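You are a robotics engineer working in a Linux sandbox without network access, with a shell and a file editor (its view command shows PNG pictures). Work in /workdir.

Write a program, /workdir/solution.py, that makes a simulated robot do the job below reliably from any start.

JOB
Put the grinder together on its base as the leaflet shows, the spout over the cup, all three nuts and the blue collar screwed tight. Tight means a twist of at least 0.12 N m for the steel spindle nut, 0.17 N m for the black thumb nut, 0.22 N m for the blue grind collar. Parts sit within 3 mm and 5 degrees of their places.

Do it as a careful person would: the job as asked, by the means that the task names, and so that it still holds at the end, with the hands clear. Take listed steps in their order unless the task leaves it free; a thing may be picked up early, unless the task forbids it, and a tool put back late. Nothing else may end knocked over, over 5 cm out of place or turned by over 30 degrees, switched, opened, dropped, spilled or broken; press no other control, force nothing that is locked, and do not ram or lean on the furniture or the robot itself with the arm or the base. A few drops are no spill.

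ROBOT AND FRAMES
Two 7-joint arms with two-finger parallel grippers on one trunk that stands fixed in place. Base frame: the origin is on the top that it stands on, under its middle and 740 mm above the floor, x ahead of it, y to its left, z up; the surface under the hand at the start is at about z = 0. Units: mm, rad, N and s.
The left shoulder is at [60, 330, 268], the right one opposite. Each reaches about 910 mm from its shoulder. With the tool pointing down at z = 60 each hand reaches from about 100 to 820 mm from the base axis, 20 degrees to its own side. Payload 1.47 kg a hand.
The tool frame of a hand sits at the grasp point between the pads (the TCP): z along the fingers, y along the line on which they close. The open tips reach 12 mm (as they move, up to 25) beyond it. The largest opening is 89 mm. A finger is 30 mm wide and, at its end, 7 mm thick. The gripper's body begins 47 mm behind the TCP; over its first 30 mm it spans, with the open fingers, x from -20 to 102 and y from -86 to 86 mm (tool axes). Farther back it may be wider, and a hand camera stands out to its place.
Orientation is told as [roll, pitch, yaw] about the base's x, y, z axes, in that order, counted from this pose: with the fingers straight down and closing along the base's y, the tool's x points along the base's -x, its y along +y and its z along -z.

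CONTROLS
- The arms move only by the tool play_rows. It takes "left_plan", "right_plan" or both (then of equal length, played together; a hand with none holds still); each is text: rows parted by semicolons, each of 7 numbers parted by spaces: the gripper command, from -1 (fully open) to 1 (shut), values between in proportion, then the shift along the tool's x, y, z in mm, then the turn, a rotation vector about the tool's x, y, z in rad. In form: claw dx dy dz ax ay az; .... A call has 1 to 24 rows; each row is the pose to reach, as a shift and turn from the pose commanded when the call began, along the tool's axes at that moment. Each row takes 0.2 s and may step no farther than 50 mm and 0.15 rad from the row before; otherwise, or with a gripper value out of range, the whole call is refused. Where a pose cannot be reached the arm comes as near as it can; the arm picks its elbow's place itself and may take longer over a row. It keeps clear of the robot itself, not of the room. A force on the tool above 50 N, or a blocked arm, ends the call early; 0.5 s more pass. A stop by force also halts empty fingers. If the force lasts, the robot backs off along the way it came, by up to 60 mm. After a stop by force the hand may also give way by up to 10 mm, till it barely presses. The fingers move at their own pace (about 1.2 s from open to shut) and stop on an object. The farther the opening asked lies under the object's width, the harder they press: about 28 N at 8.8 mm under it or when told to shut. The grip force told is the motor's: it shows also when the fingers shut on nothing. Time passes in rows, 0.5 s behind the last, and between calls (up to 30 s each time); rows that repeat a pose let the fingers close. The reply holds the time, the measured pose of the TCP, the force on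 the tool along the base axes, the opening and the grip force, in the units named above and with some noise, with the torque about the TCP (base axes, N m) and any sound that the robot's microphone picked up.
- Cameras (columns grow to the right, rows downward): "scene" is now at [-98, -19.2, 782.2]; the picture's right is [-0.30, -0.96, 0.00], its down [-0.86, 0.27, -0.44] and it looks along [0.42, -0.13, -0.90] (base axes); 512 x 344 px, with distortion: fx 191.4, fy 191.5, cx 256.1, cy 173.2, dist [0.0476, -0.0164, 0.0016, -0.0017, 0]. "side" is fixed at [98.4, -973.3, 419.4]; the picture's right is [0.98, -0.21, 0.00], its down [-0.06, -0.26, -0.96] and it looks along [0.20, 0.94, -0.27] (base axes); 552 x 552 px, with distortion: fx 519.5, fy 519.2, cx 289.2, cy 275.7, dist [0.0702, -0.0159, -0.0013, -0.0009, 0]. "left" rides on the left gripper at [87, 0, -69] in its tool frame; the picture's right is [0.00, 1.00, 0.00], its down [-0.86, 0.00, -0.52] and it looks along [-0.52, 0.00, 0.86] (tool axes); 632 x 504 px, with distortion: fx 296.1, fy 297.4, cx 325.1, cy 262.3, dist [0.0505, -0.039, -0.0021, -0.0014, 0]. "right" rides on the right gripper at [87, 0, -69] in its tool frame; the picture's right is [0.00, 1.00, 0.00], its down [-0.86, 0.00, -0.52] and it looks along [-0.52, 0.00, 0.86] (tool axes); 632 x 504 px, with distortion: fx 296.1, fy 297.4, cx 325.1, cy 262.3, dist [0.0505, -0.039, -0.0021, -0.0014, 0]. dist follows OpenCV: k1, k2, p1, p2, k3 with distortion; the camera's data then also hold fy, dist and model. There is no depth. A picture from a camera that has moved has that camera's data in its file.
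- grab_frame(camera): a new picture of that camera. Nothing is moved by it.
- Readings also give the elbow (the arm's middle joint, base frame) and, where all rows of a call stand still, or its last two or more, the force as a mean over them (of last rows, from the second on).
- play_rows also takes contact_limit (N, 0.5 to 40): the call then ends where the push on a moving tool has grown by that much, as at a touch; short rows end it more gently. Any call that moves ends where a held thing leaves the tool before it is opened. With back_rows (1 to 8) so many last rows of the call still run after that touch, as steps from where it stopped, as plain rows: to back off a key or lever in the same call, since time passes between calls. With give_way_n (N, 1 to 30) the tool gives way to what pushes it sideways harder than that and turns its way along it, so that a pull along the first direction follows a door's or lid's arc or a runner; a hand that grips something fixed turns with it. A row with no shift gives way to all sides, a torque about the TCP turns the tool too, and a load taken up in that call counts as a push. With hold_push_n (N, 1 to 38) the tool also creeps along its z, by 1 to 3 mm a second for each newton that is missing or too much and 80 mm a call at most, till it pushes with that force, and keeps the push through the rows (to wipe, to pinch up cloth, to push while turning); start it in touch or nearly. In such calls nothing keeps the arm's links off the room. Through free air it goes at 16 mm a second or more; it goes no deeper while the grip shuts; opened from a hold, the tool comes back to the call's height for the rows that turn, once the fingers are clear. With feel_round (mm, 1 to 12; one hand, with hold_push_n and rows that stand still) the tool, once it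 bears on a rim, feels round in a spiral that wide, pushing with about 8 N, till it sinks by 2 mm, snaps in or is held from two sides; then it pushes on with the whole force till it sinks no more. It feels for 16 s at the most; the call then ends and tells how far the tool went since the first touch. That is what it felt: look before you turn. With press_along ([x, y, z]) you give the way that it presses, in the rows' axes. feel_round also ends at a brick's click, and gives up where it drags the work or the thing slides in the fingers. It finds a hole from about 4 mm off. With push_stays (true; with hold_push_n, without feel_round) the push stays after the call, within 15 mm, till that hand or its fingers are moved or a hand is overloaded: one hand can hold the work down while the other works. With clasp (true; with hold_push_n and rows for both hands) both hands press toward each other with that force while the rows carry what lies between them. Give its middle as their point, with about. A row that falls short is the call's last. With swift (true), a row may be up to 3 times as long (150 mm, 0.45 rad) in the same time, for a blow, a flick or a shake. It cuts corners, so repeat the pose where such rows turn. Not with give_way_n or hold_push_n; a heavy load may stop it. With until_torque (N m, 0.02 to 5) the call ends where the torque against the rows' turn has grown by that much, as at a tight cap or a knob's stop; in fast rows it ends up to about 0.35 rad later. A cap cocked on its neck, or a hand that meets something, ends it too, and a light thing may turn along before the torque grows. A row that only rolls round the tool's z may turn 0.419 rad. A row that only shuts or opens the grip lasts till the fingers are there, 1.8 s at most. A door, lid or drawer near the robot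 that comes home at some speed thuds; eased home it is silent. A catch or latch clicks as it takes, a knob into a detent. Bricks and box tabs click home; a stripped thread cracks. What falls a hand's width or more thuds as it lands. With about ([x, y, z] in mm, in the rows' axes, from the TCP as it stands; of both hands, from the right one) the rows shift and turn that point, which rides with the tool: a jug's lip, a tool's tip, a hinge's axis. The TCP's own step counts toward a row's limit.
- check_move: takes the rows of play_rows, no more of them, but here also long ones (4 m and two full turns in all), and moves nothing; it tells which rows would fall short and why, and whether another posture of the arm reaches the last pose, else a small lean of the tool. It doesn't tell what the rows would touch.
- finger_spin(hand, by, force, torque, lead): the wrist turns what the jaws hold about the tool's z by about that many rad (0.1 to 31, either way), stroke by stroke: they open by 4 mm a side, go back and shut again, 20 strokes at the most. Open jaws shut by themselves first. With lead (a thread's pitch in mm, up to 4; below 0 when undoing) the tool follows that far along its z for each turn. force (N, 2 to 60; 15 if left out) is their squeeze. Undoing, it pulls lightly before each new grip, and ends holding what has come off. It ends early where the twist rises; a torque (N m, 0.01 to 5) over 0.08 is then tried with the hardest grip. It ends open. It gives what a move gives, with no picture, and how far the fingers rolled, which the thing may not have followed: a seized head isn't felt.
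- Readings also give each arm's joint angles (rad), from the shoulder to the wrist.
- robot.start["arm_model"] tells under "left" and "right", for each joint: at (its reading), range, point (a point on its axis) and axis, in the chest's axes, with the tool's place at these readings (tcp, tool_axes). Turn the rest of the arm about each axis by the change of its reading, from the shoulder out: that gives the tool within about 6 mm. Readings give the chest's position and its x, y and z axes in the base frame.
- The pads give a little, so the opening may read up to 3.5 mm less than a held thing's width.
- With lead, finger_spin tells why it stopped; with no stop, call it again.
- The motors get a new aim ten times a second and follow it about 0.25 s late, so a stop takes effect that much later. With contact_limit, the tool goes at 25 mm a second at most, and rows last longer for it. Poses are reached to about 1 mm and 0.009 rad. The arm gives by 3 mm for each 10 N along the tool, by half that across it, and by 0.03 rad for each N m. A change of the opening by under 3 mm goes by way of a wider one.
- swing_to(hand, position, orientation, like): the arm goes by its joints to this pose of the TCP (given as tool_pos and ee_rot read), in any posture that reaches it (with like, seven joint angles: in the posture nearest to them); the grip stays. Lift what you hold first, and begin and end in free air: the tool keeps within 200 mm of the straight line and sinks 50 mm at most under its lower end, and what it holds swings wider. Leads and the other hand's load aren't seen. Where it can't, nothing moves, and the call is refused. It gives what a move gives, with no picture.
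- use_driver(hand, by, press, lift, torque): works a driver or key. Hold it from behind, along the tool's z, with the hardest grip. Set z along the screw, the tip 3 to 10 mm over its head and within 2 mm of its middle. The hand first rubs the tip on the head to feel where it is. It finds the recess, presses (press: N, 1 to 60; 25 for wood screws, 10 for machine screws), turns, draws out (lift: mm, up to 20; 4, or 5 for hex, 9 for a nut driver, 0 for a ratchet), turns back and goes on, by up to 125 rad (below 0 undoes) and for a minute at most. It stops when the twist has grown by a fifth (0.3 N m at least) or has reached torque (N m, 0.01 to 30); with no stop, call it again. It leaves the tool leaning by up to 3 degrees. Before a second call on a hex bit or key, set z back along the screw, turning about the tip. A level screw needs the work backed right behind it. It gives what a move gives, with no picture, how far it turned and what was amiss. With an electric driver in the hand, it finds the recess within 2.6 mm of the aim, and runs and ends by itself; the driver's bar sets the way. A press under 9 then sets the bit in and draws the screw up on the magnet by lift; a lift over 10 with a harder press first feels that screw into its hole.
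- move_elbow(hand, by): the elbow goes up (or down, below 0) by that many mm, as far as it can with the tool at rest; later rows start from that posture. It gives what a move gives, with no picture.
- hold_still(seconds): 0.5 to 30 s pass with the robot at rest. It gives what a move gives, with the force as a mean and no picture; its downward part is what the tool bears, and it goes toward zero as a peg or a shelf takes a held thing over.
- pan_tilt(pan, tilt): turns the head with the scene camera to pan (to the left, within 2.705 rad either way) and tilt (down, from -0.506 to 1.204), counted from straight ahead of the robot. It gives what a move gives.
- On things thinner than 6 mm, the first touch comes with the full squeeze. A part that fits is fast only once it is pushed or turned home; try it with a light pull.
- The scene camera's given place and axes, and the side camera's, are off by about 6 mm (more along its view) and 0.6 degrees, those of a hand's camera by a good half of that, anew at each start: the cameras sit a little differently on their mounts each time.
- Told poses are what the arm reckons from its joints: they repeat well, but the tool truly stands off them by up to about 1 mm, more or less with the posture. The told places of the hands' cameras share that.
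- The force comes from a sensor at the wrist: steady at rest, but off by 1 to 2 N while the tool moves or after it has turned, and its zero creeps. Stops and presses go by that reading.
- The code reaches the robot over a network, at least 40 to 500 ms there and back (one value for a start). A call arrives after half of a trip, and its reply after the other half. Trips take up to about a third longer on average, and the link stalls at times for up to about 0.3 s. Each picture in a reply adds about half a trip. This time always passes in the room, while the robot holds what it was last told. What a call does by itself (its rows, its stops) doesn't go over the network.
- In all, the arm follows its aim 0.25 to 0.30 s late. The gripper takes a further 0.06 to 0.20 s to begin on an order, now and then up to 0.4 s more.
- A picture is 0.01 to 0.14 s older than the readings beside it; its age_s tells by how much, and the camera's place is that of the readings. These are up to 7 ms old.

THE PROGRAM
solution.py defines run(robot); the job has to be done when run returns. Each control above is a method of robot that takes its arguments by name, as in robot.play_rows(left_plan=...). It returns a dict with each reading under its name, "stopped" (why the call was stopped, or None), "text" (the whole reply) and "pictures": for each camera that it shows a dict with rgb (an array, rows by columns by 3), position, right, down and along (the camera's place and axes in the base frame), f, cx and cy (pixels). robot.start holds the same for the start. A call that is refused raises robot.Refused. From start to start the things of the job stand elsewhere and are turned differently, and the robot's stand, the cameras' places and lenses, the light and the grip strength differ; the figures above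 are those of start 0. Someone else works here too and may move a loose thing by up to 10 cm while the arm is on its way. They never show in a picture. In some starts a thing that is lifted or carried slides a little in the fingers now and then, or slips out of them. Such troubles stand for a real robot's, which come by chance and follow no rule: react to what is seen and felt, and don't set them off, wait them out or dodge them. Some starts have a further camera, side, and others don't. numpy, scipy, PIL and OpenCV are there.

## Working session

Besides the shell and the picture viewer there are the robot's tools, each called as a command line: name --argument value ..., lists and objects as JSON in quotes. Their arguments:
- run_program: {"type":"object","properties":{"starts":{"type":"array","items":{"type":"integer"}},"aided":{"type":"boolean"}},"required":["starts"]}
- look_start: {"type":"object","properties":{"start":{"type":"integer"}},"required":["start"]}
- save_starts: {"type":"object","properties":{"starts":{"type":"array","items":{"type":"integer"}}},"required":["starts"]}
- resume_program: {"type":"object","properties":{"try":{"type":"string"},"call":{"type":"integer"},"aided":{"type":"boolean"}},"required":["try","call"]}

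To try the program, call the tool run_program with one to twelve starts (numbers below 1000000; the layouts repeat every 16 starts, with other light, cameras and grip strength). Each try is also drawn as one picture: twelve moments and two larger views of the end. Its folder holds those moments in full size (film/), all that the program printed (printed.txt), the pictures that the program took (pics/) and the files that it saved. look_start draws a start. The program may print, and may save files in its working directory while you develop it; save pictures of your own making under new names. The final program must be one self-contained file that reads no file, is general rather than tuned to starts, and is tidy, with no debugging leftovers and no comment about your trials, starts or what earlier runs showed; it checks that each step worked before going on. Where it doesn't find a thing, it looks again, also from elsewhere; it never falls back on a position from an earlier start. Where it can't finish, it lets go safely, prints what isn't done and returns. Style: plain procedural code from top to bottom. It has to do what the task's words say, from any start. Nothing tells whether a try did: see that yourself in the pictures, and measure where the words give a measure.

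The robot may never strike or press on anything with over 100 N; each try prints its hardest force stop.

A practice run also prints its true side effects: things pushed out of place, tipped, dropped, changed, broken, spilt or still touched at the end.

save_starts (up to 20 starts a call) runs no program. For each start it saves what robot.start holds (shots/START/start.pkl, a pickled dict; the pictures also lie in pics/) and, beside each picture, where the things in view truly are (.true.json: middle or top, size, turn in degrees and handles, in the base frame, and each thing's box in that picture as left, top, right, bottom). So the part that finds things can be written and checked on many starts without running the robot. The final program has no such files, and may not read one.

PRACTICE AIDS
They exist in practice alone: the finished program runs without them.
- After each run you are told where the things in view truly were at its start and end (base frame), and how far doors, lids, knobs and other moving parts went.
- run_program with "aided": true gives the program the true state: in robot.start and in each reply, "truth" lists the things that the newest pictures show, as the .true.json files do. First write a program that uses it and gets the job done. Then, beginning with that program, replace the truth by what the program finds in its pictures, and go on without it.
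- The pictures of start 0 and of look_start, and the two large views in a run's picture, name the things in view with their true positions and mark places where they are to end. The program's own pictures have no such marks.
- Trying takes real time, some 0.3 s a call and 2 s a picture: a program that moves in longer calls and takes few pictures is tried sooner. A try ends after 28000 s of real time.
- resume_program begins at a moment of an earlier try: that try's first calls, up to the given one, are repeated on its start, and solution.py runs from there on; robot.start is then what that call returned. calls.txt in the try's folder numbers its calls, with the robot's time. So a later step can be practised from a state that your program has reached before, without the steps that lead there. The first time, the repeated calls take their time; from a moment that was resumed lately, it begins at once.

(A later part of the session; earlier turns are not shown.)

run_program --starts '[48,49,50,51,52,53,55,57,59,60,61,63]'

```text
start 48: the program ran to its end; ended at 1341 s after 496 calls; force stops 0; side effects: none; picture: runs/025_start48/film.png
truly, at the start (base frame, mm): copper grounds cup middle [239.0, 116.0, 29.0], turned 176.0 degrees; brass bush middle [524.0, -392.0, 4.0], turned -79.0 degrees; white sweeper wheel middle [323.0, -269.0, 5.0], turned -26.0 degrees; cone burr middle [190.0, -183.0, 9.0], turned 165.0 degrees; green feed worm middle [316.0, -359.0, 6.0], turned -177.0 degrees; burr housing middle [413.0, 71.0, 28.0], turned 13.0 degrees; grey ring burr middle [302.0, 196.0, 19.0], turned 14.0 degrees; red throat seal middle [141.0, -52.0, 8.0], turned 122.0 degrees; clear bean hopper middle [226.0, -349.0, 34.0], turned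 78.0 degrees; yellow finger guard middle [163.0, 180.0, 13.0], turned -107.0 degrees; black hopper lid middle [32.0, -178.0, 13.0], turned 30.0 degrees; steel spindle nut middle [383.0, -266.0, 7.0], turned 75.0 degrees; black thumb nut middle [271.0, 277.0, 8.0], turned -4.0 degrees; black thumb nut middle [126.0, -168.0, 8.0], turned 91.0 degrees; blue grind collar middle [471.0, -83.0, 16.0], turned 82.0 degrees; grinder base middle [315.0, -100.0, 72.0], turned -90.0 degrees
truly, at the end (base frame, mm): copper grounds cup middle [266.0, -101.0, 38.0], turned 23.0 degrees; brass bush middle [350.0, -100.0, 88.0], turned 11.0 degrees; white sweeper wheel middle [350.0, -100.0, 97.0], turned 17.0 degrees; cone burr middle [350.0, -100.0, 111.0], turned -136.0 degrees; green feed worm middle [350.0, -100.0, 126.0], turned -169.0 degrees; burr housing middle [329.0, -101.0, 106.0], turned -90.0 degrees; grey ring burr middle [350.0, -101.0, 123.0], turned 32.0 degrees; red throat seal middle [350.0, -101.0, 160.0], turned 81.0 degrees; clear bean hopper middle [349.0, -100.0, 190.0], turned 84.0 degrees; yellow finger guard middle [350.0, -101.0, 202.0], turned -97.0 degrees; black hopper lid middle [350.0, -100.0, 229.0], turned -59.0 degrees; steel spindle nut middle [350.0, -100.0, 139.0], turned 22.0 degrees; black thumb nut middle [350.0, -166.0, 93.0], turned -25.0 degrees; black thumb nut middle [350.0, -34.0, 93.0], turned 66.0 degrees; blue grind collar middle [351.0, -101.0, 144.0], turned 45.0 degrees
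the spindle nut bears a twist of 0.17 N m
the thumb nut bears a twist of 0.24 N m
the thumb nut bears a twist of 0.26 N m
the collar bears a twist of 0.50 N m
the grinder is put together

start 49: the program ran to its end; ended at 643 s after 371 calls; force stops 0; side effects: none; picture: runs/025_start49/film.png
truly, at the start (base frame, mm): copper grounds cup middle [285.0, 77.0, 29.0], turned 59.0 degrees; brass bush middle [373.0, -267.0, 4.0], turned 113.0 degrees; white sweeper wheel middle [192.0, -248.0, 5.0], turned 43.0 degrees; cone burr middle [477.0, -137.0, 9.0], turned 49.0 degrees; green feed worm middle [197.0, -354.0, 6.0], turned -36.0 degrees; burr housing middle [445.0, 132.0, 28.0], turned -72.0 degrees; grey ring burr middle [284.0, -259.0, 19.0], turned -4.0 degrees; red throat seal middle [142.0, -27.0, 8.0], turned -51.0 degrees; clear bean hopper middle [450.0, -307.0, 34.0], turned -88.0 degrees; yellow finger guard middle [321.0, 185.0, 13.0], turned 95.0 degrees; black hopper lid middle [334.0, -465.0, 13.0], turned -43.0 degrees; steel spindle nut middle [110.0, -223.0, 7.0], turned -130.0 degrees; black thumb nut middle [395.0, 345.0, 8.0], turned 116.0 degrees; black thumb nut middle [315.0, 275.0, 8.0], turned -144.0 degrees; blue grind collar middle [150.0, -132.0, 16.0], turned -18.0 degrees; grinder base middle [315.0, -100.0, 72.0], turned -90.0 degrees
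truly, at the end (base frame, mm): copper grounds cup middle [266.0, -100.0, 38.0], turned -95.0 degrees; brass bush middle [350.0, -100.0, 88.0], turned 89.0 degrees; white sweeper wheel middle [350.0, -100.0, 97.0], turned 21.0 degrees; cone burr middle [350.0, -100.0, 111.0], turned 1.0 degrees; green feed worm middle [350.0, -100.0, 126.0], turned -25.0 degrees; burr housing middle [445.0, 132.0, 28.0], turned -72.0 degrees; grey ring burr middle [284.0, -259.0, 19.0], turned -4.0 degrees; red throat seal middle [142.0, -27.0, 8.0], turned -51.0 degrees; clear bean hopper middle [450.0, -307.0, 34.0], turned -88.0 degrees; yellow finger guard middle [321.0, 185.0, 13.0], turned 95.0 degrees; black hopper lid middle [334.0, -465.0, 13.0], turned -43.0 degrees; steel spindle nut middle [45.0, -257.0, 7.0], turned -124.0 degrees; black thumb nut middle [395.0, 345.0, 8.0], turned 116.0 degrees; black thumb nut middle [315.0, 275.0, 8.0], turned -144.0 degrees; blue grind collar middle [150.0, -132.0, 16.0], turned -18.0 degrees
stopped: the spindle nut could not be made out or reached; not done: spindle nut, housing, thumb nut, thumb nut, ring, collar, seal, hopper, guard, lid

start 50: the program ran to its end; ended at 1173 s after 469 calls; force stops 0; side effects: none; picture: runs/025_start50/film.png
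truly, at the start (base frame, mm): copper grounds cup middle [470.0, 535.0, 29.0], turned 163.0 degrees; brass bush middle [114.0, 140.0, 4.0], turned 144.0 degrees; white sweeper wheel middle [21.0, 135.0, 5.0], turned 99.0 degrees; cone burr middle [332.0, -84.0, 9.0], turned 59.0 degrees; green feed worm middle [375.0, 29.0, 6.0], turned 157.0 degrees; burr housing middle [729.0, 158.0, 28.0], turned -41.0 degrees; grey ring burr middle [359.0, 455.0, 19.0], turned 80.0 degrees; red throat seal middle [289.0, 345.0, 8.0], turned 114.0 degrees; clear bean hopper middle [175.0, -95.0, 34.0], turned -163.0 degrees; yellow finger guard middle [567.0, 502.0, 13.0], turned -87.0 degrees; black hopper lid middle [143.0, 204.0, 13.0], turned 128.0 degrees; steel spindle nut middle [289.0, -21.0, 7.0], turned -3.0 degrees; black thumb nut middle [546.0, 375.0, 8.0], turned 130.0 degrees; black thumb nut middle [473.0, 386.0, 8.0], turned -122.0 degrees; blue grind collar middle [499.0, 92.0, 16.0], turned -58.0 degrees; leaflet middle [546.0, -95.0, 133.0], turned -131.0 degrees
truly, at the end (base frame, mm): copper grounds cup middle [330.0, 236.0, 38.0], turned -55.0 degrees; brass bush middle [389.0, 177.0, 88.0], turned -176.0 degrees; white sweeper wheel middle [389.0, 177.0, 97.0], turned 178.0 degrees; cone burr middle [389.0, 177.0, 111.0], turned 6.0 degrees; burr housing middle [374.0, 191.0, 106.0], turned -135.0 degrees; grey ring burr middle [388.0, 177.0, 123.0], turned 48.0 degrees; red throat seal middle [389.0, 176.0, 160.0], turned 87.0 degrees; clear bean hopper middle [390.0, 176.0, 190.0], turned 146.0 degrees; yellow finger guard middle [390.0, 176.0, 202.0], turned -117.0 degrees; black hopper lid middle [390.0, 177.0, 229.0], turned 117.0 degrees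; steel spindle nut middle [389.0, 177.0, 139.0], turned -55.0 degrees; black thumb nut middle [342.0, 130.0, 93.0], turned 79.0 degrees; black thumb nut middle [436.0, 224.0, 93.0], turned -172.0 degrees; blue grind collar middle [389.0, 177.0, 144.0], turned -107.0 degrees; leaflet middle [546.0, -95.0, 133.0], turned -131.0 degrees
the spindle nut bears a twist of 0.15 N m
the thumb nut bears a twist of 0.23 N m
the thumb nut bears a twist of 0.24 N m
the collar bears a twist of 0.43 N m
the grinder is put together

start 51: the program ran to its end; ended at 1243 s after 485 calls; force stops 0; side effects: none; picture: runs/025_start51/film.png
truly, at the start (base frame, mm): copper grounds cup middle [148.0, 594.0, 29.0], turned -58.0 degrees; brass bush middle [71.0, 226.0, 4.0], turned -111.0 degrees; white sweeper wheel middle [259.0, -243.0, 5.0], turned 29.0 degrees; cone burr middle [418.0, 334.0, 9.0], turned -68.0 degrees; green feed worm middle [290.0, -129.0, 6.0], turned 171.0 degrees; burr housing middle [450.0, 455.0, 28.0], turned -94.0 degrees; grey ring burr middle [134.0, 166.0, 19.0], turned 167.0 degrees; red throat seal middle [184.0, 315.0, 8.0], turned -78.0 degrees; clear bean hopper middle [97.0, 58.0, 34.0], turned 29.0 degrees; yellow finger guard middle [251.0, 418.0, 13.0], turned -80.0 degrees; black hopper lid middle [209.0, 15.0, 13.0], turned 118.0 degrees; steel spindle nut middle [333.0, 63.0, 7.0], turned -119.0 degrees; black thumb nut middle [169.0, 99.0, 8.0], turned -74.0 degrees; black thumb nut middle [296.0, 355.0, 8.0], turned -51.0 degrees; blue grind collar middle [101.0, -36.0, 16.0], turned -173.0 degrees; grinder base middle [315.0, 200.0, 72.0], turned -90.0 degrees
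truly, at the end (base frame, mm): copper grounds cup middle [267.0, 201.0, 38.0], turned 84.0 degrees; brass bush middle [350.0, 200.0, 88.0], turned -120.0 degrees; white sweeper wheel middle [350.0, 200.0, 97.0], turned 15.0 degrees; green feed worm middle [350.0, 200.0, 126.0], turned 152.0 degrees; burr housing middle [329.0, 199.0, 106.0], turned -90.0 degrees; grey ring burr middle [350.0, 199.0, 123.0], turned -174.0 degrees; red throat seal middle [351.0, 200.0, 160.0], turned -82.0 degrees; clear bean hopper middle [351.0, 200.0, 190.0], turned 54.0 degrees; yellow finger guard middle [350.0, 199.0, 202.0], turned -82.0 degrees; black hopper lid middle [351.0, 199.0, 229.0], turned 148.0 degrees; steel spindle nut middle [350.0, 200.0, 139.0], turned -51.0 degrees; black thumb nut middle [350.0, 134.0, 93.0], turned -79.0 degrees; black thumb nut middle [350.0, 266.0, 93.0], turned -59.0 degrees; blue grind collar middle [350.0, 199.0, 144.0], turned 62.0 degrees; grinder base middle [315.0, 200.0, 72.0], turned -90.0 degrees
the spindle nut bears a twist of 0.21 N m
the thumb nut bears a twist of 0.25 N m
the thumb nut bears a twist of 0.27 N m
the collar bears a twist of 0.37 N m
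the grinder is put together

start 52: the program ran to its end; ended at 1082 s after 538 calls; force stops 1, the hardest at 50 N; side effects: none; picture: runs/025_start52/film.png
truly, at the start (base frame, mm): copper grounds cup middle [112.0, -20.0, 29.0], turned -94.0 degrees; brass bush middle [127.0, -200.0, 4.0], turned -108.0 degrees; white sweeper wheel middle [366.0, -487.0, 5.0], turned 32.0 degrees; cone burr middle [192.0, -304.0, 9.0], turned 60.0 degrees; green feed worm middle [652.0, -193.0, 6.0], turned -132.0 degrees; burr housing middle [305.0, 51.0, 28.0], turned -38.0 degrees; grey ring burr middle [410.0, -43.0, 19.0], turned -91.0 degrees; red throat seal middle [74.0, 116.0, 8.0], turned 155.0 degrees; clear bean hopper middle [498.0, -115.0, 34.0], turned 43.0 degrees; yellow finger guard middle [209.0, -115.0, 13.0], turned -65.0 degrees; black hopper lid middle [461.0, -428.0, 13.0], turned 177.0 degrees; steel spindle nut middle [412.0, -322.0, 7.0], turned 21.0 degrees; black thumb nut middle [142.0, 49.0, 8.0], turned 53.0 degrees; black thumb nut middle [183.0, -192.0, 8.0], turned 106.0 degrees; blue grind collar middle [268.0, -379.0, 16.0], turned 165.0 degrees; leaflet middle [635.0, 21.0, 133.0], turned -44.0 degrees
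truly, at the end (base frame, mm): copper grounds cup middle [330.0, -235.0, 38.0], turned 84.0 degrees; brass bush middle [389.0, -177.0, 88.0], turned -104.0 degrees; white sweeper wheel middle [389.0, -176.0, 97.0], turned 69.0 degrees; cone burr middle [118.0, -303.0, 9.0], turned 60.0 degrees; green feed worm middle [652.0, -193.0, 6.0], turned -132.0 degrees; burr housing middle [305.0, 51.0, 28.0], turned -38.0 degrees; grey ring burr middle [410.0, -43.0, 19.0], turned -91.0 degrees; red throat seal middle [74.0, 116.0, 8.0], turned 155.0 degrees; clear bean hopper middle [498.0, -115.0, 34.0], turned 43.0 degrees; yellow finger guard middle [209.0, -115.0, 13.0], turned -65.0 degrees; black hopper lid middle [461.0, -428.0, 13.0], turned 177.0 degrees; steel spindle nut middle [412.0, -322.0, 7.0], turned 21.0 degrees; black thumb nut middle [142.0, 49.0, 8.0], turned 53.0 degrees; black thumb nut middle [183.0, -192.0, 8.0], turned 106.0 degrees; blue grind collar middle [268.0, -379.0, 16.0], turned 165.0 degrees; grinder base middle [364.0, -201.0, 72.0], turned -45.0 degrees
stopped: the cone could not be made out or reached; not done: cone, worm, spindle nut, housing, thumb nut, thumb nut, ring, collar, seal, hopper, guard, lid

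start 53: the program ran to its end; ended at 1254 s after 496 calls; force stops 0; side effects: none; picture: runs/025_start53/film.png
truly, at the start (base frame, mm): copper grounds cup middle [464.0, 36.0, 29.0], turned 105.0 degrees; brass bush middle [341.0, -429.0, 4.0], turned -45.0 degrees; white sweeper wheel middle [177.0, -308.0, 5.0], turned 169.0 degrees; cone burr middle [300.0, -373.0, 9.0], turned -68.0 degrees; green feed worm middle [120.0, -135.0, 6.0], turned 172.0 degrees; burr housing middle [504.0, 217.0, 28.0], turned 142.0 degrees; grey ring burr middle [146.0, -45.0, 19.0], turned 155.0 degrees; red throat seal middle [246.0, 57.0, 8.0], turned -180.0 degrees; clear bean hopper middle [481.0, -74.0, 34.0], turned -60.0 degrees; yellow finger guard middle [115.0, 179.0, 13.0], turned -43.0 degrees; black hopper lid middle [397.0, -531.0, 13.0], turned 57.0 degrees; steel spindle nut middle [465.0, -267.0, 7.0], turned 108.0 degrees; black thumb nut middle [230.0, 336.0, 8.0], turned -145.0 degrees; black thumb nut middle [259.0, 277.0, 8.0], turned 6.0 degrees; blue grind collar middle [392.0, -291.0, 16.0], turned -95.0 degrees; grinder base middle [315.0, -100.0, 72.0], turned -90.0 degrees
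truly, at the end (base frame, mm): copper grounds cup middle [266.0, -101.0, 38.0], turned -62.0 degrees; brass bush middle [350.0, -101.0, 88.0], turned -37.0 degrees; white sweeper wheel middle [350.0, -100.0, 97.0], turned 146.0 degrees; cone burr middle [350.0, -100.0, 111.0], turned -58.0 degrees; green feed worm middle [349.0, -100.0, 126.0], turned -63.0 degrees; burr housing middle [330.0, -100.0, 106.0], turned -90.0 degrees; grey ring burr middle [350.0, -100.0, 123.0], turned 124.0 degrees; red throat seal middle [351.0, -100.0, 160.0], turned -170.0 degrees; clear bean hopper middle [351.0, -101.0, 190.0], turned -79.0 degrees; yellow finger guard middle [350.0, -101.0, 202.0], turned 27.0 degrees; black hopper lid middle [351.0, -100.0, 229.0], turned 76.0 degrees; steel spindle nut middle [350.0, -100.0, 139.0], turned 105.0 degrees; black thumb nut middle [350.0, -166.0, 93.0], turned -169.0 degrees; black thumb nut middle [350.0, -34.0, 93.0], turned -15.0 degrees; blue grind collar middle [351.0, -100.0, 144.0], turned -110.0 degrees
the spindle nut bears a twist of 0.15 N m
the thumb nut bears a twist of 0.23 N m
the thumb nut bears a twist of 0.21 N m
the collar bears a twist of 0.29 N m
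the grinder is put together

start 55: the program ran to its end; ended at 1422 s after 558 calls; force stops 0; side effects: none; picture: runs/025_start55/film.png
truly, at the start (base frame, mm): copper grounds cup middle [241.0, -303.0, 29.0], turned -82.0 degrees; brass bush middle [229.0, 19.0, 4.0], turned -6.0 degrees; white sweeper wheel middle [533.0, -450.0, 5.0], turned 124.0 degrees; cone burr middle [360.0, -269.0, 9.0], turned 178.0 degrees; green feed worm middle [297.0, 60.0, 6.0], turned -69.0 degrees; burr housing middle [450.0, 105.0, 28.0], turned 84.0 degrees; grey ring burr middle [235.0, 146.0, 19.0], turned 179.0 degrees; red throat seal middle [467.0, -79.0, 8.0], turned 157.0 degrees; clear bean hopper middle [337.0, -400.0, 34.0], turned 3.0 degrees; yellow finger guard middle [337.0, 172.0, 13.0], turned -34.0 degrees; black hopper lid middle [160.0, -435.0, 13.0], turned 169.0 degrees; steel spindle nut middle [534.0, -267.0, 7.0], turned -169.0 degrees; black thumb nut middle [208.0, 237.0, 8.0], turned -111.0 degrees; black thumb nut middle [127.0, -94.0, 8.0], turned -168.0 degrees; blue grind collar middle [436.0, -263.0, 16.0], turned -5.0 degrees; grinder base middle [315.0, -100.0, 72.0], turned -90.0 degrees
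truly, at the end (base frame, mm): copper grounds cup middle [266.0, -101.0, 38.0], turned -32.0 degrees; brass bush middle [350.0, -100.0, 88.0], turned -13.0 degrees; white sweeper wheel middle [350.0, -100.0, 97.0], turned -60.0 degrees; cone burr middle [350.0, -100.0, 111.0], turned 166.0 degrees; green feed worm middle [350.0, -100.0, 126.0], turned -54.0 degrees; burr housing middle [329.0, -101.0, 106.0], turned -90.0 degrees; grey ring burr middle [350.0, -101.0, 123.0], turned -159.0 degrees; red throat seal middle [350.0, -101.0, 160.0], turned 137.0 degrees; clear bean hopper middle [350.0, -101.0, 190.0], turned 1.0 degrees; yellow finger guard middle [350.0, -101.0, 202.0], turned -15.0 degrees; black hopper lid middle [351.0, -101.0, 229.0], turned 170.0 degrees; steel spindle nut middle [350.0, -100.0, 139.0], turned 12.0 degrees; black thumb nut middle [350.0, -166.0, 93.0], turned -107.0 degrees; black thumb nut middle [350.0, -34.0, 93.0], turned 129.0 degrees; blue grind collar middle [350.0, -101.0, 144.0], turned -12.0 degrees
the spindle nut bears a twist of 0.21 N m
the thumb nut bears a twist of 0.26 N m
the thumb nut bears a twist of 0.22 N m
the collar bears a twist of 0.27 N m
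the grinder is put together

start 57: the program ran to its end; ended at 1125 s after 423 calls; force stops 0; side effects: none; picture: runs/025_start57/film.png
truly, at the start (base frame, mm): copper grounds cup middle [221.0, 344.0, 29.0], turned 93.0 degrees; brass bush middle [280.0, -28.0, 4.0], turned -148.0 degrees; white sweeper wheel middle [378.0, -70.0, 5.0], turned 29.0 degrees; cone burr middle [170.0, -173.0, 9.0], turned -11.0 degrees; green feed worm middle [448.0, -137.0, 6.0], turned 84.0 degrees; burr housing middle [418.0, 390.0, 28.0], turned -94.0 degrees; grey ring burr middle [481.0, 174.0, 19.0], turned 50.0 degrees; red throat seal middle [209.0, 505.0, 8.0], turned -88.0 degrees; clear bean hopper middle [272.0, -114.0, 34.0], turned 116.0 degrees; yellow finger guard middle [380.0, 540.0, 13.0], turned 40.0 degrees; black hopper lid middle [453.0, -211.0, 13.0], turned 3.0 degrees; steel spindle nut middle [248.0, 27.0, 7.0], turned -21.0 degrees; black thumb nut middle [304.0, 359.0, 8.0], turned -53.0 degrees; black thumb nut middle [267.0, 283.0, 8.0], turned -92.0 degrees; blue grind collar middle [485.0, 49.0, 16.0], turned 92.0 degrees; leaflet middle [645.0, 102.0, 133.0], turned -92.0 degrees
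truly, at the end (base frame, mm): copper grounds cup middle [266.0, 150.0, 38.0], turned -81.0 degrees; brass bush middle [350.0, 150.0, 88.0], turned 101.0 degrees; cone burr middle [350.0, 150.0, 111.0], turned -43.0 degrees; green feed worm middle [350.0, 150.0, 126.0], turned 22.0 degrees; burr housing middle [329.0, 150.0, 106.0], turned -90.0 degrees; grey ring burr middle [351.0, 150.0, 123.0], turned 59.0 degrees; red throat seal middle [350.0, 151.0, 160.0], turned -121.0 degrees; clear bean hopper middle [350.0, 151.0, 190.0], turned 93.0 degrees; yellow finger guard middle [349.0, 151.0, 202.0], turned 17.0 degrees; black hopper lid middle [349.0, 150.0, 229.0], turned -3.0 degrees; steel spindle nut middle [350.0, 150.0, 139.0], turned -10.0 degrees; black thumb nut middle [349.0, 84.0, 93.0], turned -83.0 degrees; black thumb nut middle [350.0, 216.0, 93.0], turned -117.0 degrees; blue grind collar middle [350.0, 150.0, 144.0], turned 117.0 degrees
the spindle nut bears a twist of 0.20 N m
the thumb nut bears a twist of 0.21 N m
the thumb nut bears a twist of 0.23 N m
the collar bears a twist of 0.34 N m
the grinder is put together

start 59: the program ran to its end; ended at 1371 s after 491 calls; force stops 0; side effects: none; picture: runs/025_start59/film.png
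truly, at the start (base frame, mm): copper grounds cup middle [426.0, 198.0, 29.0], turned 69.0 degrees; brass bush middle [192.0, -190.0, 4.0], turned -101.0 degrees; white sweeper wheel middle [254.0, -455.0, 5.0], turned 10.0 degrees; cone burr middle [130.0, -132.0, 9.0], turned 147.0 degrees; green feed worm middle [308.0, -391.0, 6.0], turned -65.0 degrees; burr housing middle [419.0, -11.0, 28.0], turned -93.0 degrees; grey ring burr middle [489.0, -228.0, 19.0], turned -171.0 degrees; red throat seal middle [287.0, 115.0, 8.0], turned 102.0 degrees; clear bean hopper middle [166.0, -470.0, 34.0], turned -180.0 degrees; yellow finger guard middle [169.0, 12.0, 13.0], turned -119.0 degrees; black hopper lid middle [339.0, -569.0, 13.0], turned -128.0 degrees; steel spindle nut middle [247.0, -372.0, 7.0], turned -123.0 degrees; black thumb nut middle [157.0, 117.0, 8.0], turned -66.0 degrees; black thumb nut middle [526.0, -38.0, 8.0], turned -61.0 degrees; blue grind collar middle [475.0, -324.0, 16.0], turned -99.0 degrees; grinder base middle [315.0, -200.0, 72.0], turned -90.0 degrees
truly, at the end (base frame, mm): copper grounds cup middle [266.0, -200.0, 38.0], turned -91.0 degrees; brass bush middle [350.0, -200.0, 88.0], turned -164.0 degrees; white sweeper wheel middle [350.0, -200.0, 97.0], turned 31.0 degrees; cone burr middle [350.0, -200.0, 111.0], turned 75.0 degrees; green feed worm middle [350.0, -200.0, 126.0], turned -63.0 degrees; burr housing middle [329.0, -200.0, 106.0], turned -90.0 degrees; grey ring burr middle [350.0, -200.0, 123.0], turned 153.0 degrees; red throat seal middle [351.0, -200.0, 160.0], turned 123.0 degrees; clear bean hopper middle [351.0, -200.0, 190.0], turned -162.0 degrees; yellow finger guard middle [350.0, -199.0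, 202.0], turned -82.0 degrees; black hopper lid middle [351.0, -200.0, 229.0], turned -110.0 degrees; steel spindle nut middle [350.0, -200.0, 139.0], turned -121.0 degrees; black thumb nut middle [350.0, -266.0, 93.0], turned -52.0 degrees; black thumb nut middle [350.0, -134.0, 93.0], turned 94.0 degrees; blue grind collar middle [350.0, -200.0, 144.0], turned -113.0 degrees; grinder base middle [315.0, -200.0, 72.0], turned -90.0 degrees
the spindle nut bears a twist of 0.18 N m
the thumb nut bears a twist of 0.22 N m
the thumb nut bears a twist of 0.23 N m
the collar bears a twist of 0.44 N m
the grinder is put together

start 60: the program ran to its end; ended at 1200 s after 476 calls; force stops 0; side effects: none; picture: runs/025_start60/film.png
truly, at the start (base frame, mm): copper grounds cup middle [257.0, 210.0, 29.0], turned -171.0 degrees; brass bush middle [406.0, -75.0, 4.0], turned 134.0 degrees; white sweeper wheel middle [130.0, 35.0, 5.0], turned -173.0 degrees; cone burr middle [449.0, -15.0, 9.0], turned -178.0 degrees; green feed worm middle [224.0, -194.0, 6.0], turned -159.0 degrees; burr housing middle [383.0, 210.0, 28.0], turned 72.0 degrees; grey ring burr middle [402.0, -191.0, 19.0], turned -36.0 degrees; red throat seal middle [251.0, 331.0, 8.0], turned 118.0 degrees; clear bean hopper middle [337.0, -330.0, 34.0], turned 38.0 degrees; yellow finger guard middle [25.0, 221.0, 13.0], turned -102.0 degrees; black hopper lid middle [184.0, -449.0, 13.0], turned 51.0 degrees; steel spindle nut middle [185.0, -324.0, 7.0], turned -64.0 degrees; black thumb nut middle [408.0, 54.0, 8.0], turned 11.0 degrees; black thumb nut middle [273.0, 135.0, 8.0], turned -78.0 degrees; blue grind collar middle [296.0, -223.0, 16.0], turned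 93.0 degrees; grinder base middle [265.0, -50.0, 72.0], turned -90.0 degrees
truly, at the end (base frame, mm): copper grounds cup middle [217.0, -51.0, 38.0], turned 29.0 degrees; brass bush middle [300.0, -50.0, 88.0], turned 119.0 degrees; white sweeper wheel middle [300.0, -50.0, 97.0], turned -165.0 degrees; cone burr middle [300.0, -49.0, 111.0], turned 120.0 degrees; green feed worm middle [300.0, -50.0, 126.0], turned -164.0 degrees; burr housing middle [280.0, -51.0, 106.0], turned -90.0 degrees; grey ring burr middle [300.0, -50.0, 123.0], turned -45.0 degrees; red throat seal middle [300.0, -50.0, 160.0], turned 119.0 degrees; clear bean hopper middle [300.0, -50.0, 190.0], turned 37.0 degrees; yellow finger guard middle [301.0, -51.0, 202.0], turned -16.0 degrees; black hopper lid middle [300.0, -50.0, 229.0], turned 61.0 degrees; steel spindle nut middle [300.0, -50.0, 139.0], turned -56.0 degrees; black thumb nut middle [300.0, 16.0, 93.0], turned 0.0 degrees; black thumb nut middle [300.0, -116.0, 93.0], turned -77.0 degrees; blue grind collar middle [301.0, -51.0, 144.0], turned 47.0 degrees
the spindle nut bears a twist of 0.16 N m
the thumb nut bears a twist of 0.27 N m
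the thumb nut bears a twist of 0.24 N m
the collar bears a twist of 0.39 N m
the grinder is put together

start 61: the program ran to its end; ended at 1230 s after 428 calls; force stops 0; side effects: none; picture: runs/025_start61/film.png
truly, at the start (base frame, mm): copper grounds cup middle [171.0, -14.0, 29.0], turned -135.0 degrees; brass bush middle [245.0, 18.0, 4.0], turned 140.0 degrees; white sweeper wheel middle [475.0, -134.0, 5.0], turned -7.0 degrees; cone burr middle [309.0, -452.0, 9.0], turned 145.0 degrees; green feed worm middle [464.0, -293.0, 6.0], turned 40.0 degrees; burr housing middle [565.0, 124.0, 28.0], turned -58.0 degrees; grey ring burr middle [71.0, 176.0, 19.0], turned -48.0 degrees; red throat seal middle [116.0, -104.0, 8.0], turned 150.0 degrees; clear bean hopper middle [145.0, -437.0, 34.0], turned 2.0 degrees; yellow finger guard middle [280.0, 289.0, 13.0], turned 18.0 degrees; black hopper lid middle [384.0, -260.0, 13.0], turned -131.0 degrees; steel spindle nut middle [489.0, -392.0, 7.0], turned 150.0 degrees; black thumb nut middle [235.0, 190.0, 8.0], turned -117.0 degrees; black thumb nut middle [376.0, 93.0, 8.0], turned 161.0 degrees; blue grind collar middle [451.0, -500.0, 16.0], turned -99.0 degrees; grinder base middle [315.0, -100.0, 72.0], turned -90.0 degrees
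truly, at the end (base frame, mm): copper grounds cup middle [267.0, -100.0, 38.0], turned 9.0 degrees; brass bush middle [350.0, -100.0, 88.0], turned 131.0 degrees; white sweeper wheel middle [350.0, -100.0, 97.0], turned -60.0 degrees; cone burr middle [350.0, -100.0, 111.0], turned 160.0 degrees; green feed worm middle [350.0, -100.0, 126.0], turned 36.0 degrees; burr housing middle [329.0, -100.0, 106.0], turned -90.0 degrees; grey ring burr middle [351.0, -100.0, 123.0], turned 27.0 degrees; red throat seal middle [350.0, -100.0, 160.0], turned 108.0 degrees; clear bean hopper middle [350.0, -100.0, 190.0], turned 10.0 degrees; yellow finger guard middle [350.0, -100.0, 202.0], turned 28.0 degrees; black hopper lid middle [350.0, -100.0, 229.0], turned -132.0 degrees; steel spindle nut middle [350.0, -100.0, 139.0], turned -152.0 degrees; black thumb nut middle [350.0, -166.0, 93.0], turned -123.0 degrees; black thumb nut middle [350.0, -34.0, 93.0], turned 151.0 degrees; blue grind collar middle [351.0, -100.0, 144.0], turned -100.0 degrees
the spindle nut bears a twist of 0.18 N m
the thumb nut bears a twist of 0.24 N m
the thumb nut bears a twist of 0.25 N m
the collar bears a twist of 0.27 N m
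the grinder is put together

start 63: the program ran to its end; ended at 1280 s after 497 calls; force stops 0; side effects: none; picture: runs/025_start63/film.png
truly, at the start (base frame, mm): copper grounds cup middle [84.0, 142.0, 29.0], turned -58.0 degrees; brass bush middle [210.0, -340.0, 4.0], turned -135.0 degrees; white sweeper wheel middle [255.0, -488.0, 5.0], turned 33.0 degrees; cone burr middle [524.0, -234.0, 9.0], turned 10.0 degrees; green feed worm middle [233.0, -281.0, 6.0], turned -133.0 degrees; burr housing middle [497.0, 93.0, 28.0], turned 78.0 degrees; grey ring burr middle [308.0, 136.0, 19.0], turned 169.0 degrees; red throat seal middle [453.0, -67.0, 8.0], turned 159.0 degrees; clear bean hopper middle [299.0, -290.0, 34.0], turned -93.0 degrees; yellow finger guard middle [395.0, 347.0, 13.0], turned -174.0 degrees; black hopper lid middle [148.0, -178.0, 13.0], turned -123.0 degrees; steel spindle nut middle [245.0, -411.0, 7.0], turned -66.0 degrees; black thumb nut middle [172.0, -53.0, 8.0], turned 92.0 degrees; black thumb nut middle [354.0, 223.0, 8.0], turned 138.0 degrees; blue grind collar middle [410.0, -285.0, 16.0], turned -47.0 degrees; grinder base middle [315.0, -100.0, 72.0], turned -90.0 degrees
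truly, at the end (base frame, mm): copper grounds cup middle [266.0, -100.0, 38.0], turned -167.0 degrees; brass bush middle [350.0, -100.0, 88.0], turned -132.0 degrees; white sweeper wheel middle [350.0, -100.0, 97.0], turned 48.0 degrees; cone burr middle [350.0, -100.0, 111.0], turned -174.0 degrees; green feed worm middle [350.0, -101.0, 126.0], turned -148.0 degrees; burr housing middle [330.0, -101.0, 106.0], turned -90.0 degrees; grey ring burr middle [351.0, -100.0, 123.0], turned -176.0 degrees; red throat seal middle [350.0, -101.0, 160.0], turned 138.0 degrees; clear bean hopper middle [350.0, -102.0, 190.0], turned -101.0 degrees; yellow finger guard middle [350.0, -101.0, 202.0], turned -177.0 degrees; black hopper lid middle [350.0, -102.0, 229.0], turned -159.0 degrees; steel spindle nut middle [350.0, -100.0, 139.0], turned -61.0 degrees; black thumb nut middle [350.0, -34.0, 93.0], turned 31.0 degrees; black thumb nut middle [350.0, -166.0, 93.0], turned 122.0 degrees; blue grind collar middle [351.0, -101.0, 144.0], turned -71.0 degrees
the spindle nut bears a twist of 0.18 N m
the thumb nut bears a twist of 0.28 N m
the thumb nut bears a twist of 0.22 N m
the collar bears a twist of 0.27 N m
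the grinder is put together
```

```bash
cd /workdir; sed -n '/STEP spindle nut/,$p' runs/025_start49/notes.txt | cut -c1-230 | head -60
```

```text
[450] STEP spindle nut
[453]   close [ 109.56 -221.79] [(0.72, 'spindle nut', [-0.0, 0.2], 0, 0), (0.29, 'spindle nut', [15.7, -11.8], 0, 0), (0.28, 'spindle nut', [27.6, -4.1], 0, 0), (0.27, 'spindle nut', [-32.3, -36.4], 0, 0)]
[453]   grip spindle nut right r 119 roll -0.8 tilt -0.45 room 16
[462]   low [12.77 -0.09 29.48] dz 0.1 shift [ 0.3   0.17 -0.14] 0.17
[465]   close [ 109.56 -221.55] [(0.25, 'spindle nut', [132.4, 2.5], 0, 0), (0.25, 'spindle nut', [104.9, 82.8], 0, 0), (0.25, 'spindle nut', [101.7, 114.2], 0, 0), (0.24, 'spindle nut', [-30.0, -15.6], 0, 0)]
[472]   close [  43.34 -256.71] [(0.73, 'spindle nut', [0.8, 0.9], 0, 0), (0.33, 'spindle nut', [-62.9, -76.0], 0, 0), (0.23, 'spindle nut', [96.8, -108.4], 0, 0), (0.22, 'hopper', [10.7, 4.6], 0, 0)]
[472]   check [  44.06 -249.05   36.21    1.58   -0.6 ] right hand would fall short: row 11 (row 11: the arm would meet the robot's body; short by 8.0 mm and 0.0 rad; no clear posture reaches the last pose from here)
[472]   check [  40.27 -250.26   36.21    2.18   -0.6 ] right hand would fall short: row 8, 9 (row 8: the arm would meet the robot's body; short by 22.0 mm and 0.0 rad; no clear posture reaches the last pose from here)
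[472]   check [  35.53 -241.82   29.97   -1.02    1.1 ] right hand would fall short: row 6, 7, 8, 9, 10, 14, 15, 16, 17, 18 (row 6: joint 2, 4 at its end (1 is at the shoulder); short by 6.0 mm and 0.07 rad; no clear posture reach
[472]   check [  37.42 -244.88   33.39   -1.02    0.9 ] right hand would fall short: row 8, 14, 15, 16, 17, 18 (row 8: joint 2, 4 at its end (1 is at the shoulder); short by 19.0 mm and 0.244 rad; no clear posture reaches the last
[472]   check [  45.8  -243.08   33.39    4.58    0.9 ] right hand would fall short: row 11, 12 (row 11: joint 1, 7 at its end (1 is at the shoulder); short by 30.0 mm and 0.0 rad; no clear posture reaches the last pose from here;
[472]   check [  49.45 -240.28   29.97    4.38    1.1 ] right hand would fall short: row 12 (row 12: the arm would meet the robot's body; short by 11.0 mm and 0.0 rad; no clear posture reaches the last pose from here; it does with
[472]   check [  29.16 -249.11   29.97   -0.42    1.1 ] right hand would fall short: row 5, 6, 7, 8, 9, 10, 11, 12, 13, 14, 15 (row 5: the arm would meet the robot's body; short by 12.0 mm and 0.122 rad; no clear posture reaches t
[481]   close [  43.37 -256.13] [(0.44, 'spindle nut', [0.8, 0.6], 0, 0), (0.24, 'spindle nut', [100.9, -103.3], 0, 0), (0.23, 'spindle nut', [80.3, 16.8], 0, 0), (0.2, 'hopper', [11.6, 4.9], 0, 0)]
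[481]   check [  44.11 -248.83   36.21    1.58   -0.6 ] right hand would fall short: row 11 (row 11: the arm would meet the robot's body; short by 8.0 mm and 0.0 rad; no clear posture reaches the last pose from here; it does with 
[481]   check [  40.33 -250.04   36.21    2.18   -0.6 ] right hand would fall short: row 7, 8 (row 7: the arm would meet the robot's body; short by 19.0 mm and 0.0 rad; no clear posture reaches the last pose from here)
[481]   check [  35.59 -241.6    29.97   -1.02    1.1 ] right hand would fall short: row 6, 7, 8, 9, 10, 14, 15, 16, 17, 18 (row 6: joint 2, 4 at its end (1 is at the shoulder); short by 5.0 mm and 0.052 rad; no clear posture reac
[481]   check [  37.47 -244.65   33.39   -1.02    0.9 ] right hand would fall short: row 14, 15, 16, 17, 18 (row 14: joint 1, 4 at its end (1 is at the shoulder); short by 8.0 mm and 4.067 rad; no clear posture reaches the last po
[481]   check [  45.86 -242.87   33.39    4.58    0.9 ] right hand would fall short: row 11, 12 (row 11: joint 1, 7 at its end (1 is at the shoulder); short by 30.0 mm and 0.0 rad; no clear posture reaches the last pose from here;
[481]   check [  49.51 -240.07   29.97    4.38    1.1 ] right hand would fall short: row 12 (row 12: the arm would meet the robot's body; short by 10.0 mm and 0.0 rad; no clear posture reaches the last pose from here; it does with
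[481]   check [  29.21 -248.88   29.97   -0.42    1.1 ] right hand would fall short: row 5, 6, 7, 8, 9, 10, 11, 12, 13, 14, 15 (row 5: the arm would meet the robot's body; short by 12.0 mm and 0.122 rad; no clear posture reaches t
[491]   close [626.53 -24.92] [(0.42, 'spindle nut', [-136.9, 99.3], 0, 0), (0.23, 'spindle nut', [-109.7, 130.8], 0, 0), (0.22, 'spindle nut', [-37.8, -37.7], 0, 0)]
[507]   straighten [-1.03 -1.13 -0.97  2.96 -0.91  1.24 -0.34] [-1.83 -0.81 -0.04  2.91 -0.04  1.04 -1.  ]
[508]   close [ 43.36 543.35] [(0.25, 'spindle nut', [-0.6, 47.3], 0, 0), (0.23, 'spindle nut', [-11.6, 6.9], 0, 0)]
[518]   straighten [-1.5  -0.91  0.48  2.36  0.37  1.62 -0.47] [-0.67 -0.76 -0.02  2.38 -0.01  1.52  0.02]
[521]   close [ 480.94 -323.02] [(0.28, 'spindle nut', [-34.6, 13.2], 0, 0), (0.26, 'spindle nut', [-54.4, 22.2], 0, 0), (0.24, 'spindle nut', [-31.3, 29.5], 0, 0)]
[528]   close [584.21 -32.06] [(0.39, 'spindle nut', [-94.3, 106.1], 0, 0)]
[544]   straighten [-1.2  -0.79 -0.75  2.93 -0.63  0.95 -0.49] [-1.8  -0.76 -0.04  2.88 -0.04  1.02 -0.94]
[545]   close [ 28.23 609.78] [(0.27, 'spindle nut', [13.7, -1.3], 0, 0), (0.23, 'spindle nut', [18.5, -17.7], 0, 0), (0.22, 'spindle nut', [-2.4, -24.2], 0, 0)]
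[555]   straighten [-1.13 -1.09  0.55  2.77  0.48  1.41 -0.5 ] [-0.43 -0.87 -0.01  2.78 -0.01  1.23  0.01]
[556]   close [195.81 393.4 ] [(0.25, 'spindle nut', [-46.7, 30.1], 0, 0), (0.23, 'spindle nut', [45.4, -16.5], 0, 0), (0.23, 'spindle nut', [89.0, -126.8], 0, 0), (0.22, 'spindle nut', [17.5, 2.4], 0, 0)]
[562]   close [152.97 314.09] [(0.3, 'spindle nut', [-23.4, 71.9], 0, 0), (0.29, 'spindle nut', [-33.7, 76.1], 0, 0), (0.25, 'spindle nut', [122.9, -29.8], 0, 0), (0.24, 'spindle nut', [54.3, -84.4], 0, 0)]
[565]   close [129.53 385.95] [(0.29, 'spindle nut', [23.4, -1.5], 0, 0), (0.28, 'spindle nut', [34.8, -42.7], 0, 0), (0.26, 'spindle nut', [-36.6, 40.1], 0, 0), (0.26, 'spindle nut', [27.8, 16.9], 0, 0)]
[567]   close [152.9  384.43] [(0.26, 'spindle nut', [-33.1, 22.6], 0, 0), (0.26, 'spindle nut', [-4.2, -67.4], 0, 0), (0.25, 'spindle nut', [-22.6, 138.9], 0, 0), (0.25, 'spindle nut', [-112.4, 109.8], 0, 0)]
[577]   straighten [-0.98 -0.88 -0.65  3.01 -0.59  0.98 -0.35] [-1.5  -0.81 -0.01  2.91 -0.01  1.04 -0.78]
[578]   close [112.1  538.31] [(0.3, 'spindle nut', [2.6, 53.8], 0, 0), (0.22, 'spindle nut', [-57.5, 42.7], 0, 0)]
[580]   close [114.68 592.07] [(0.26, 'spindle nut', [-1.8, 2.7], 0, 0)]
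[593]   straighten [-1.5  -0.21  1.53  2.43  0.32  0.75  0.88] [ 0.   -0.1   0.04  2.38  0.    0.87  1.11]
[594]   close [495.32 365.28] []
[606]   straighten [-0.76 -0.8  -0.95  2.85 -0.77  0.98 -0.38] [-1.52 -0.65 -0.1   2.82 -0.07  0.97 -0.9 ]
[608]   close [ 91.43 633.38] [(0.27, 'spindle nut', [4.7, -8.7], 0, 0), (0.27, 'spindle nut', [-37.0, -20.6], 0, 0), (0.26, 'spindle nut', [-36.6, -55.4], 0, 0), (0.22, 'spindle nut', [-90.9, 40.1], 0, 0)]
[614]   close [ 73.42 659.96] [(0.25, 'spindle nut', [8.5, -10.7], 0, 0), (0.24, 'spindle nut', [-36.4, -35.9], 0, 0), (0.24, 'spindle nut', [-11.7, -80.0], 0, 0), (0.23, 'spindle nut', [-4.1, -63.4], 0, 0)]
[621]   close [ 57.74 681.46] [(0.26, 'spindle nut', [-7.7, -111.7], 0, 0), (0.26, 'spindle nut', [-44.3, -64.2], 0, 0), (0.24, 'spindle nut', [-6.9, -94.2], 0, 0), (0.24, 'spindle nut', [-36.9, -90.5], 0, 0)]
[629]   close [266.86 677.55] [(0.26, 'spindle nut', [-23.9, -21.6], 0, 0), (0.23, 'spindle nut', [-92.4, 22.2], 0, 0)]
[636]   close [181.12 661.78] [(0.23, 'spindle nut', [-12.2, -15.2], 0, 0), (0.22, 'spindle nut', [-36.3, -1.5], 0, 0)]
```

```bash
cd /workdir && sed -n '/STEP cone/,$p' runs/025_start52/notes.txt | cut -c1-230 | head -70
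```

```text
[205] STEP cone
[208]   close [ 194.99 -303.97] [(0.74, 'cone', [-1.8, 1.1], 0, 0), (0.63, 'spindle nut', [-4.9, 1.4], 0, 0), (0.34, 'cone', [13.1, -6.1], 0, 0), (0.33, 'spindle nut', [11.4, -0.2], 0, 0)]
[208]   grip cone right r 136 roll 0.2 tilt -0.3 room 18
[216]   low [ 9.83  0.41 26.16] dz -0.5 shift [ 1.48 -0.77 -0.45] 0.23
[219]   close [ 193.17 -302.85] [(0.26, 'cone', [113.0, 132.2], 0, 0)]
[224]   close [ 121.12 -302.  ] [(0.69, 'cone', [-0.7, -0.1], 0, 0), (0.64, 'spindle nut', [-3.0, -2.2], 0, 0), (0.33, 'spindle nut', [10.1, 6.0], 0, 0), (0.29, 'housing', [21.7, 11.1], 0, 0)]
[224]   check [ 126.33 -299.39   33.41    0.43   -0.6 ] right hand would fall short: row 6, 7 (row 6: the arm would meet the robot's body; short by 9.0 mm and 0.0 rad; no clear posture reaches the last pose from here)
[224]   check [ 135.8  -297.52   27.3     3.43    1.1 ] right hand would fall short: row 16 (row 16: the arm would meet the robot's body; short by 14.0 mm and 0.0 rad; no clear posture reaches the last pose from here; it does with
[224]   grip cone right r 67 roll -3.0 tilt 1.1 room 11
[239]   low [-16.41   0.14  27.06] dz 1.9 shift [ 0.47 -1.05  0.91] 0.45
[242]   shut 29.2 [-12.35  -0.    30.64] shift [0.9  0.2  1.73] 0.0 0.49
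[244]   stop play_rows stopped in row 3 (right hand): the force on the tool passed its limit at 50 N (the readings are from after the stop); the commanded pose is now the me
[244]   set down [165.47   0.83  25.05  -1.65   1.1 ] [ -19.77 -286.33    2.85    5.37   -0.03] 0.0
[245]   LOST cone between [ 120.42 -302.12] [ 127.94 -296.9 ]
[250]   straighten [-1.17 -1.03  1.96  2.6   0.69  1.6   2.36] [ 0.25 -0.83  0.24  2.9   0.2   1.06  2.88]
[264]   close [ 118.7  -300.83] [(0.74, 'cone', [0.3, -0.3], 0, 0), (0.56, 'cone', [10.0, -157.8], 19, 131), (0.38, 'cone', [120.0, -42.0], 16, 85), (0.3, 'cone', [94.7, -138.7], 19, 124)]
[272]   straighten [ 1.49 -1.25 -0.63  2.62 -0.6   1.68 -0.83] [ 0.47 -0.88 -0.01  2.66 -0.01  1.36 -1.56]
[283]   straighten [-0.43 -1.16  0.57  2.64  0.52  1.59  0.95] [ 0.42 -0.88  0.03  2.66  0.02  1.36  1.55]
[284]   examined 0.67 [ 118.02 -302.38    7.89] lean 0 lowest -1.1
[284]   check [ 123.9  -299.58   33.41    0.44   -0.6 ] right hand would fall short: row 15, 16 (row 15: the arm would meet the robot's body; short by 12.0 mm and 0.0 rad; no clear posture reaches the last pose from here)
[284]   check [ 133.34 -297.6    27.3     3.44    1.1 ] right hand would fall short: row 6, 7, 8, 9, 10, 16 (row 6: joint 2, 4 at its end (1 is at the shoulder); short by 13.0 mm and 0.244 rad; no clear posture reaches the last po
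[284]   check [ 131.4  -293.5    27.3    -2.56    1.1 ] right hand would fall short: row 17 (row 17: the arm would meet the robot's body; short by 5.0 mm and 0.0 rad; no clear posture reaches the last pose from here; it does with 
[284]   check [ 129.96 -298.65   30.66    3.44    0.9 ] right hand would fall short: row 7, 10, 15, 16 (row 7: joint 2, 4 at its end (1 is at the shoulder); short by 16.0 mm and 0.314 rad; no clear posture reaches the last pose fr
[284]   check [ 128.44 -295.46   30.66   -2.56    0.9 ] right hand would fall short: row 16 (row 16: the arm would meet the robot's body; short by 11.0 mm and 0.0 rad; no clear posture reaches the last pose from here)
[299]   straighten [-0.05 -1.25 -0.65  2.65 -0.62  1.66  0.74] [-1.05 -0.88 -0.02  2.68 -0.02  1.34  0.02]
[300]   close [ 128.74 -458.68] [(0.54, 'cone', [-50.1, 23.1], 15, 86), (0.52, 'cone', [107.7, -136.3], 16, 86), (0.46, 'cone', [118.4, 43.5], 11, 57)]
[308]   straighten [-0.75 -1.   -0.67  2.92 -0.6   1.18 -1.7 ] [-1.32 -0.79 -0.08  2.94 -0.07  0.99 -2.13]
[319]   straighten [-2.16 -1.09  0.49  2.61  0.42  1.56  0.42] [-1.43 -0.87  0.02  2.61  0.02  1.41  0.93]
[320]   examined 0.35 [  68.76 -420.13   11.83] lean 98 lowest -2.4
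[334]   straighten [-0.51 -0.4   0.71  2.74  0.38  0.76  0.64] [ 0.1  -0.44  0.07  2.69  0.03  0.89  0.9 ]
[335]   close [ 412.13 -318.73] [(0.7, 'spindle nut', [0.5, -3.0], 0, 0), (0.51, 'cone', [1.0, -3.0], 0, 0), (0.45, 'cone', [-121.2, -16.3], 16, 89), (0.24, 'hopper', [-2.2, -3.1], 0, 0)]
[348]   examined 0.48 [ 413.24 -321.15    3.35] lean 0 lowest -5.7
[365]   straighten [ 0.07 -0.44  0.55  2.59  0.28  0.96  2.76] [ 0.5  -0.45  0.12  2.5   0.06  1.09  2.93]
[366]   close [ 291.08 -169.54] [(0.48, 'cone', [137.8, -75.6], 90, 46)]
[379]   straighten [ 1.09 -0.57 -0.52  2.82 -0.36  0.86  0.09] [ 0.69 -0.58 -0.08  2.79 -0.06  0.94 -0.13]
[380]   examined 0.26 [ 284.73 -173.39   14.9 ] lean 110 lowest 2.9
[395]   straighten [-0.48 -1.11 -0.5   2.34 -0.46  1.83  0.69] [-1.51 -0.83 -0.02  2.37 -0.02  1.61  0.02]
[396]   close [  62.5  -407.18] [(0.36, 'cone', [116.7, -164.7], 19, 123), (0.36, 'cone', [50.8, -103.9], 11, 71), (0.33, 'cone', [-78.4, 70.0], 0, 0), (0.27, 'cone', [-42.3, -89.0], 16, 94)]
[408]   straighten [-0.75 -1.08 -0.87  2.95 -0.81  1.21 -2.5 ] [-1.33 -0.8  -0.22  2.93 -0.18  1.01 -2.99]
[409]   examined 0.49 [  44.95 -417.     17.03] lean 72 lowest -0.5
[421]   examined 0.44 [  56.49 -408.31   16.38] lean 121 lowest 3.6
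[421]   check [  56.45 -407.12   43.94   -1.54   -0.6 ] right hand would fall short: row 11 (row 11: the arm would meet the robot's body; short by 11.0 mm and 0.0 rad; no clear posture reaches the last pose from here)
[421]   grip cone right r 71 roll -3.0 tilt 1.1 room 17
[436]   low [-7.15  0.11 18.11] dz 0.0 shift [ 0.54 -1.03  1.06] 0.38
[439]   gap 0.0
[449]   travel miss right [ 327.6  -254.08  115.98    2.37    0.  ] [-120.4  -227.02  -13.88    2.22    0.62] [ 0.9  -1.9  -1.13  3.16 -1.57  2.4   2.37]
[453]   straighten [ 0.9  -1.9  -1.13  3.16 -1.57  2.4   2.37] [-0.91 -0.79  0.12  2.93  0.1   1.    0.82]
[462]   close [ 286.91 -214.17] [(0.4, 'cone', [-23.4, -121.3], 11, 47), (0.32, 'cone', [16.8, 28.8], 19, 138), (0.29, 'thumb nut', [0.8, -16.9], 0, 0)]
[470]   straighten [ 0.14 -0.53  0.42  2.82  0.29  0.85  0.32] [ 0.41 -0.61  0.12  2.74  0.08  1.01  0.47]
[481]   straighten [ 1.   -0.56 -0.49  2.82 -0.34  0.85 -2.35] [ 0.59 -0.61 -0.05  2.74 -0.04  1.01 -2.57]
[482]   examined 0.25 [ 298.39 -198.42   12.63] lean 112 lowest 0.4
[497]   close [  56.49 -408.31] [(0.39, 'cone', [115.9, -165.2], 11, 69), (0.39, 'cone', [41.8, -90.6], 11, 69), (0.33, 'housing', [-20.9, 17.0], 0, 0), (0.28, 'cone', [-70.3, 74.7], 0, 0)]
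[506]   examined 0.48 [  58.85 -421.79   16.03] lean 69 lowest -1.7
[522]   straighten [-0.84 -1.08 -0.81  2.94 -0.74  1.22 -1.8 ] [-1.44 -0.8  -0.16  2.93 -0.14  1.   -2.28]
[533]   straighten [-2.29 -1.03  0.42  2.52  0.36  1.61  0.29] [-1.55 -0.87 -0.02  2.52 -0.01  1.48  0.77]
[534]   examined 0.44 [  61.41 -406.9    12.27] lean 126 lowest -0.7
[534]   check [  61.49 -406.15   41.2    -1.68   -0.6 ] right hand would fall short: row 10 (row 10: the arm would meet the robot's body; short by 22.0 mm and 0.0 rad; no clear posture reaches the last pose from here)
[534]   check [  60.84 -412.1    38.44    1.46    0.9 ] right hand would fall short: row 14, 17, 18, 19 (row 14: joint 2, 4 at its end (1 is at the shoulder); short by 6.0 mm and 4.102 rad; no clear posture reaches the last pose f
[534]   check [  60.45 -415.63   35.09    1.46    1.1 ] right hand would fall short: row 14 (row 14: the arm would meet the robot's body; short by 3.0 mm and 4.52 rad; no clear posture reaches the last pose from here; it does with
[544]   close [ 246.83 -417.41] [(0.33, 'cone', [132.9, 148.8], 16, 91), (0.3, 'cone', [92.8, 131.5], 16, 93)]
[558]   straighten [-0.92 -0.91  0.55  2.97  0.49  1.05  1.17] [-0.65 -0.8   0.23  2.93  0.19  1.01  1.4 ]
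[559]   examined 0.3 [ 252.41 -408.61   19.52] lean 76 lowest 2.3
[570]   close [ 434.34 -458.47] [(0.37, 'cone', [-128.8, 95.0], 16, 97), (0.36, 'housing', [15.4, 14.3], 0, 0), (0.36, 'hopper', [18.2, 19.6], 0, 0), (0.24, 'thumb nut', [3.2, 24.9], 0, 0)]
[586]   examined 0.27 [ 440.37 -445.48   16.86] lean 96 lowest 2.4
[601]   straighten [-0.46 -0.48  0.76  2.73  0.45  0.82  2.28] [ 0.21 -0.45  0.06  2.7   0.03  0.89  2.6 ]
[602]   close [ 321.55 -288.34] [(0.38, 'cone', [58.2, 30.5], 19, 121), (0.34, 'cone', [86.5, -33.6], 0, 0)]
[615]   straighten [ 0.76 -0.7  -0.65  2.86 -0.51  0.94 -0.23] [ 0.31 -0.64 -0.16  2.85 -0.12  0.93 -0.53]
[616]   examined 0.29 [ 335.35 -277.49   14.02] lean 67 lowest -3.8
[629]   examined 0.28 [ 328.35 -276.9    14.76] lean 99 lowest 0.8
[643]   straighten [ 0.25 -0.84 -0.59  2.97 -0.52  0.99 -1.57] [-0.1  -0.79 -0.17  2.93 -0.14  1.01 -1.85]
```

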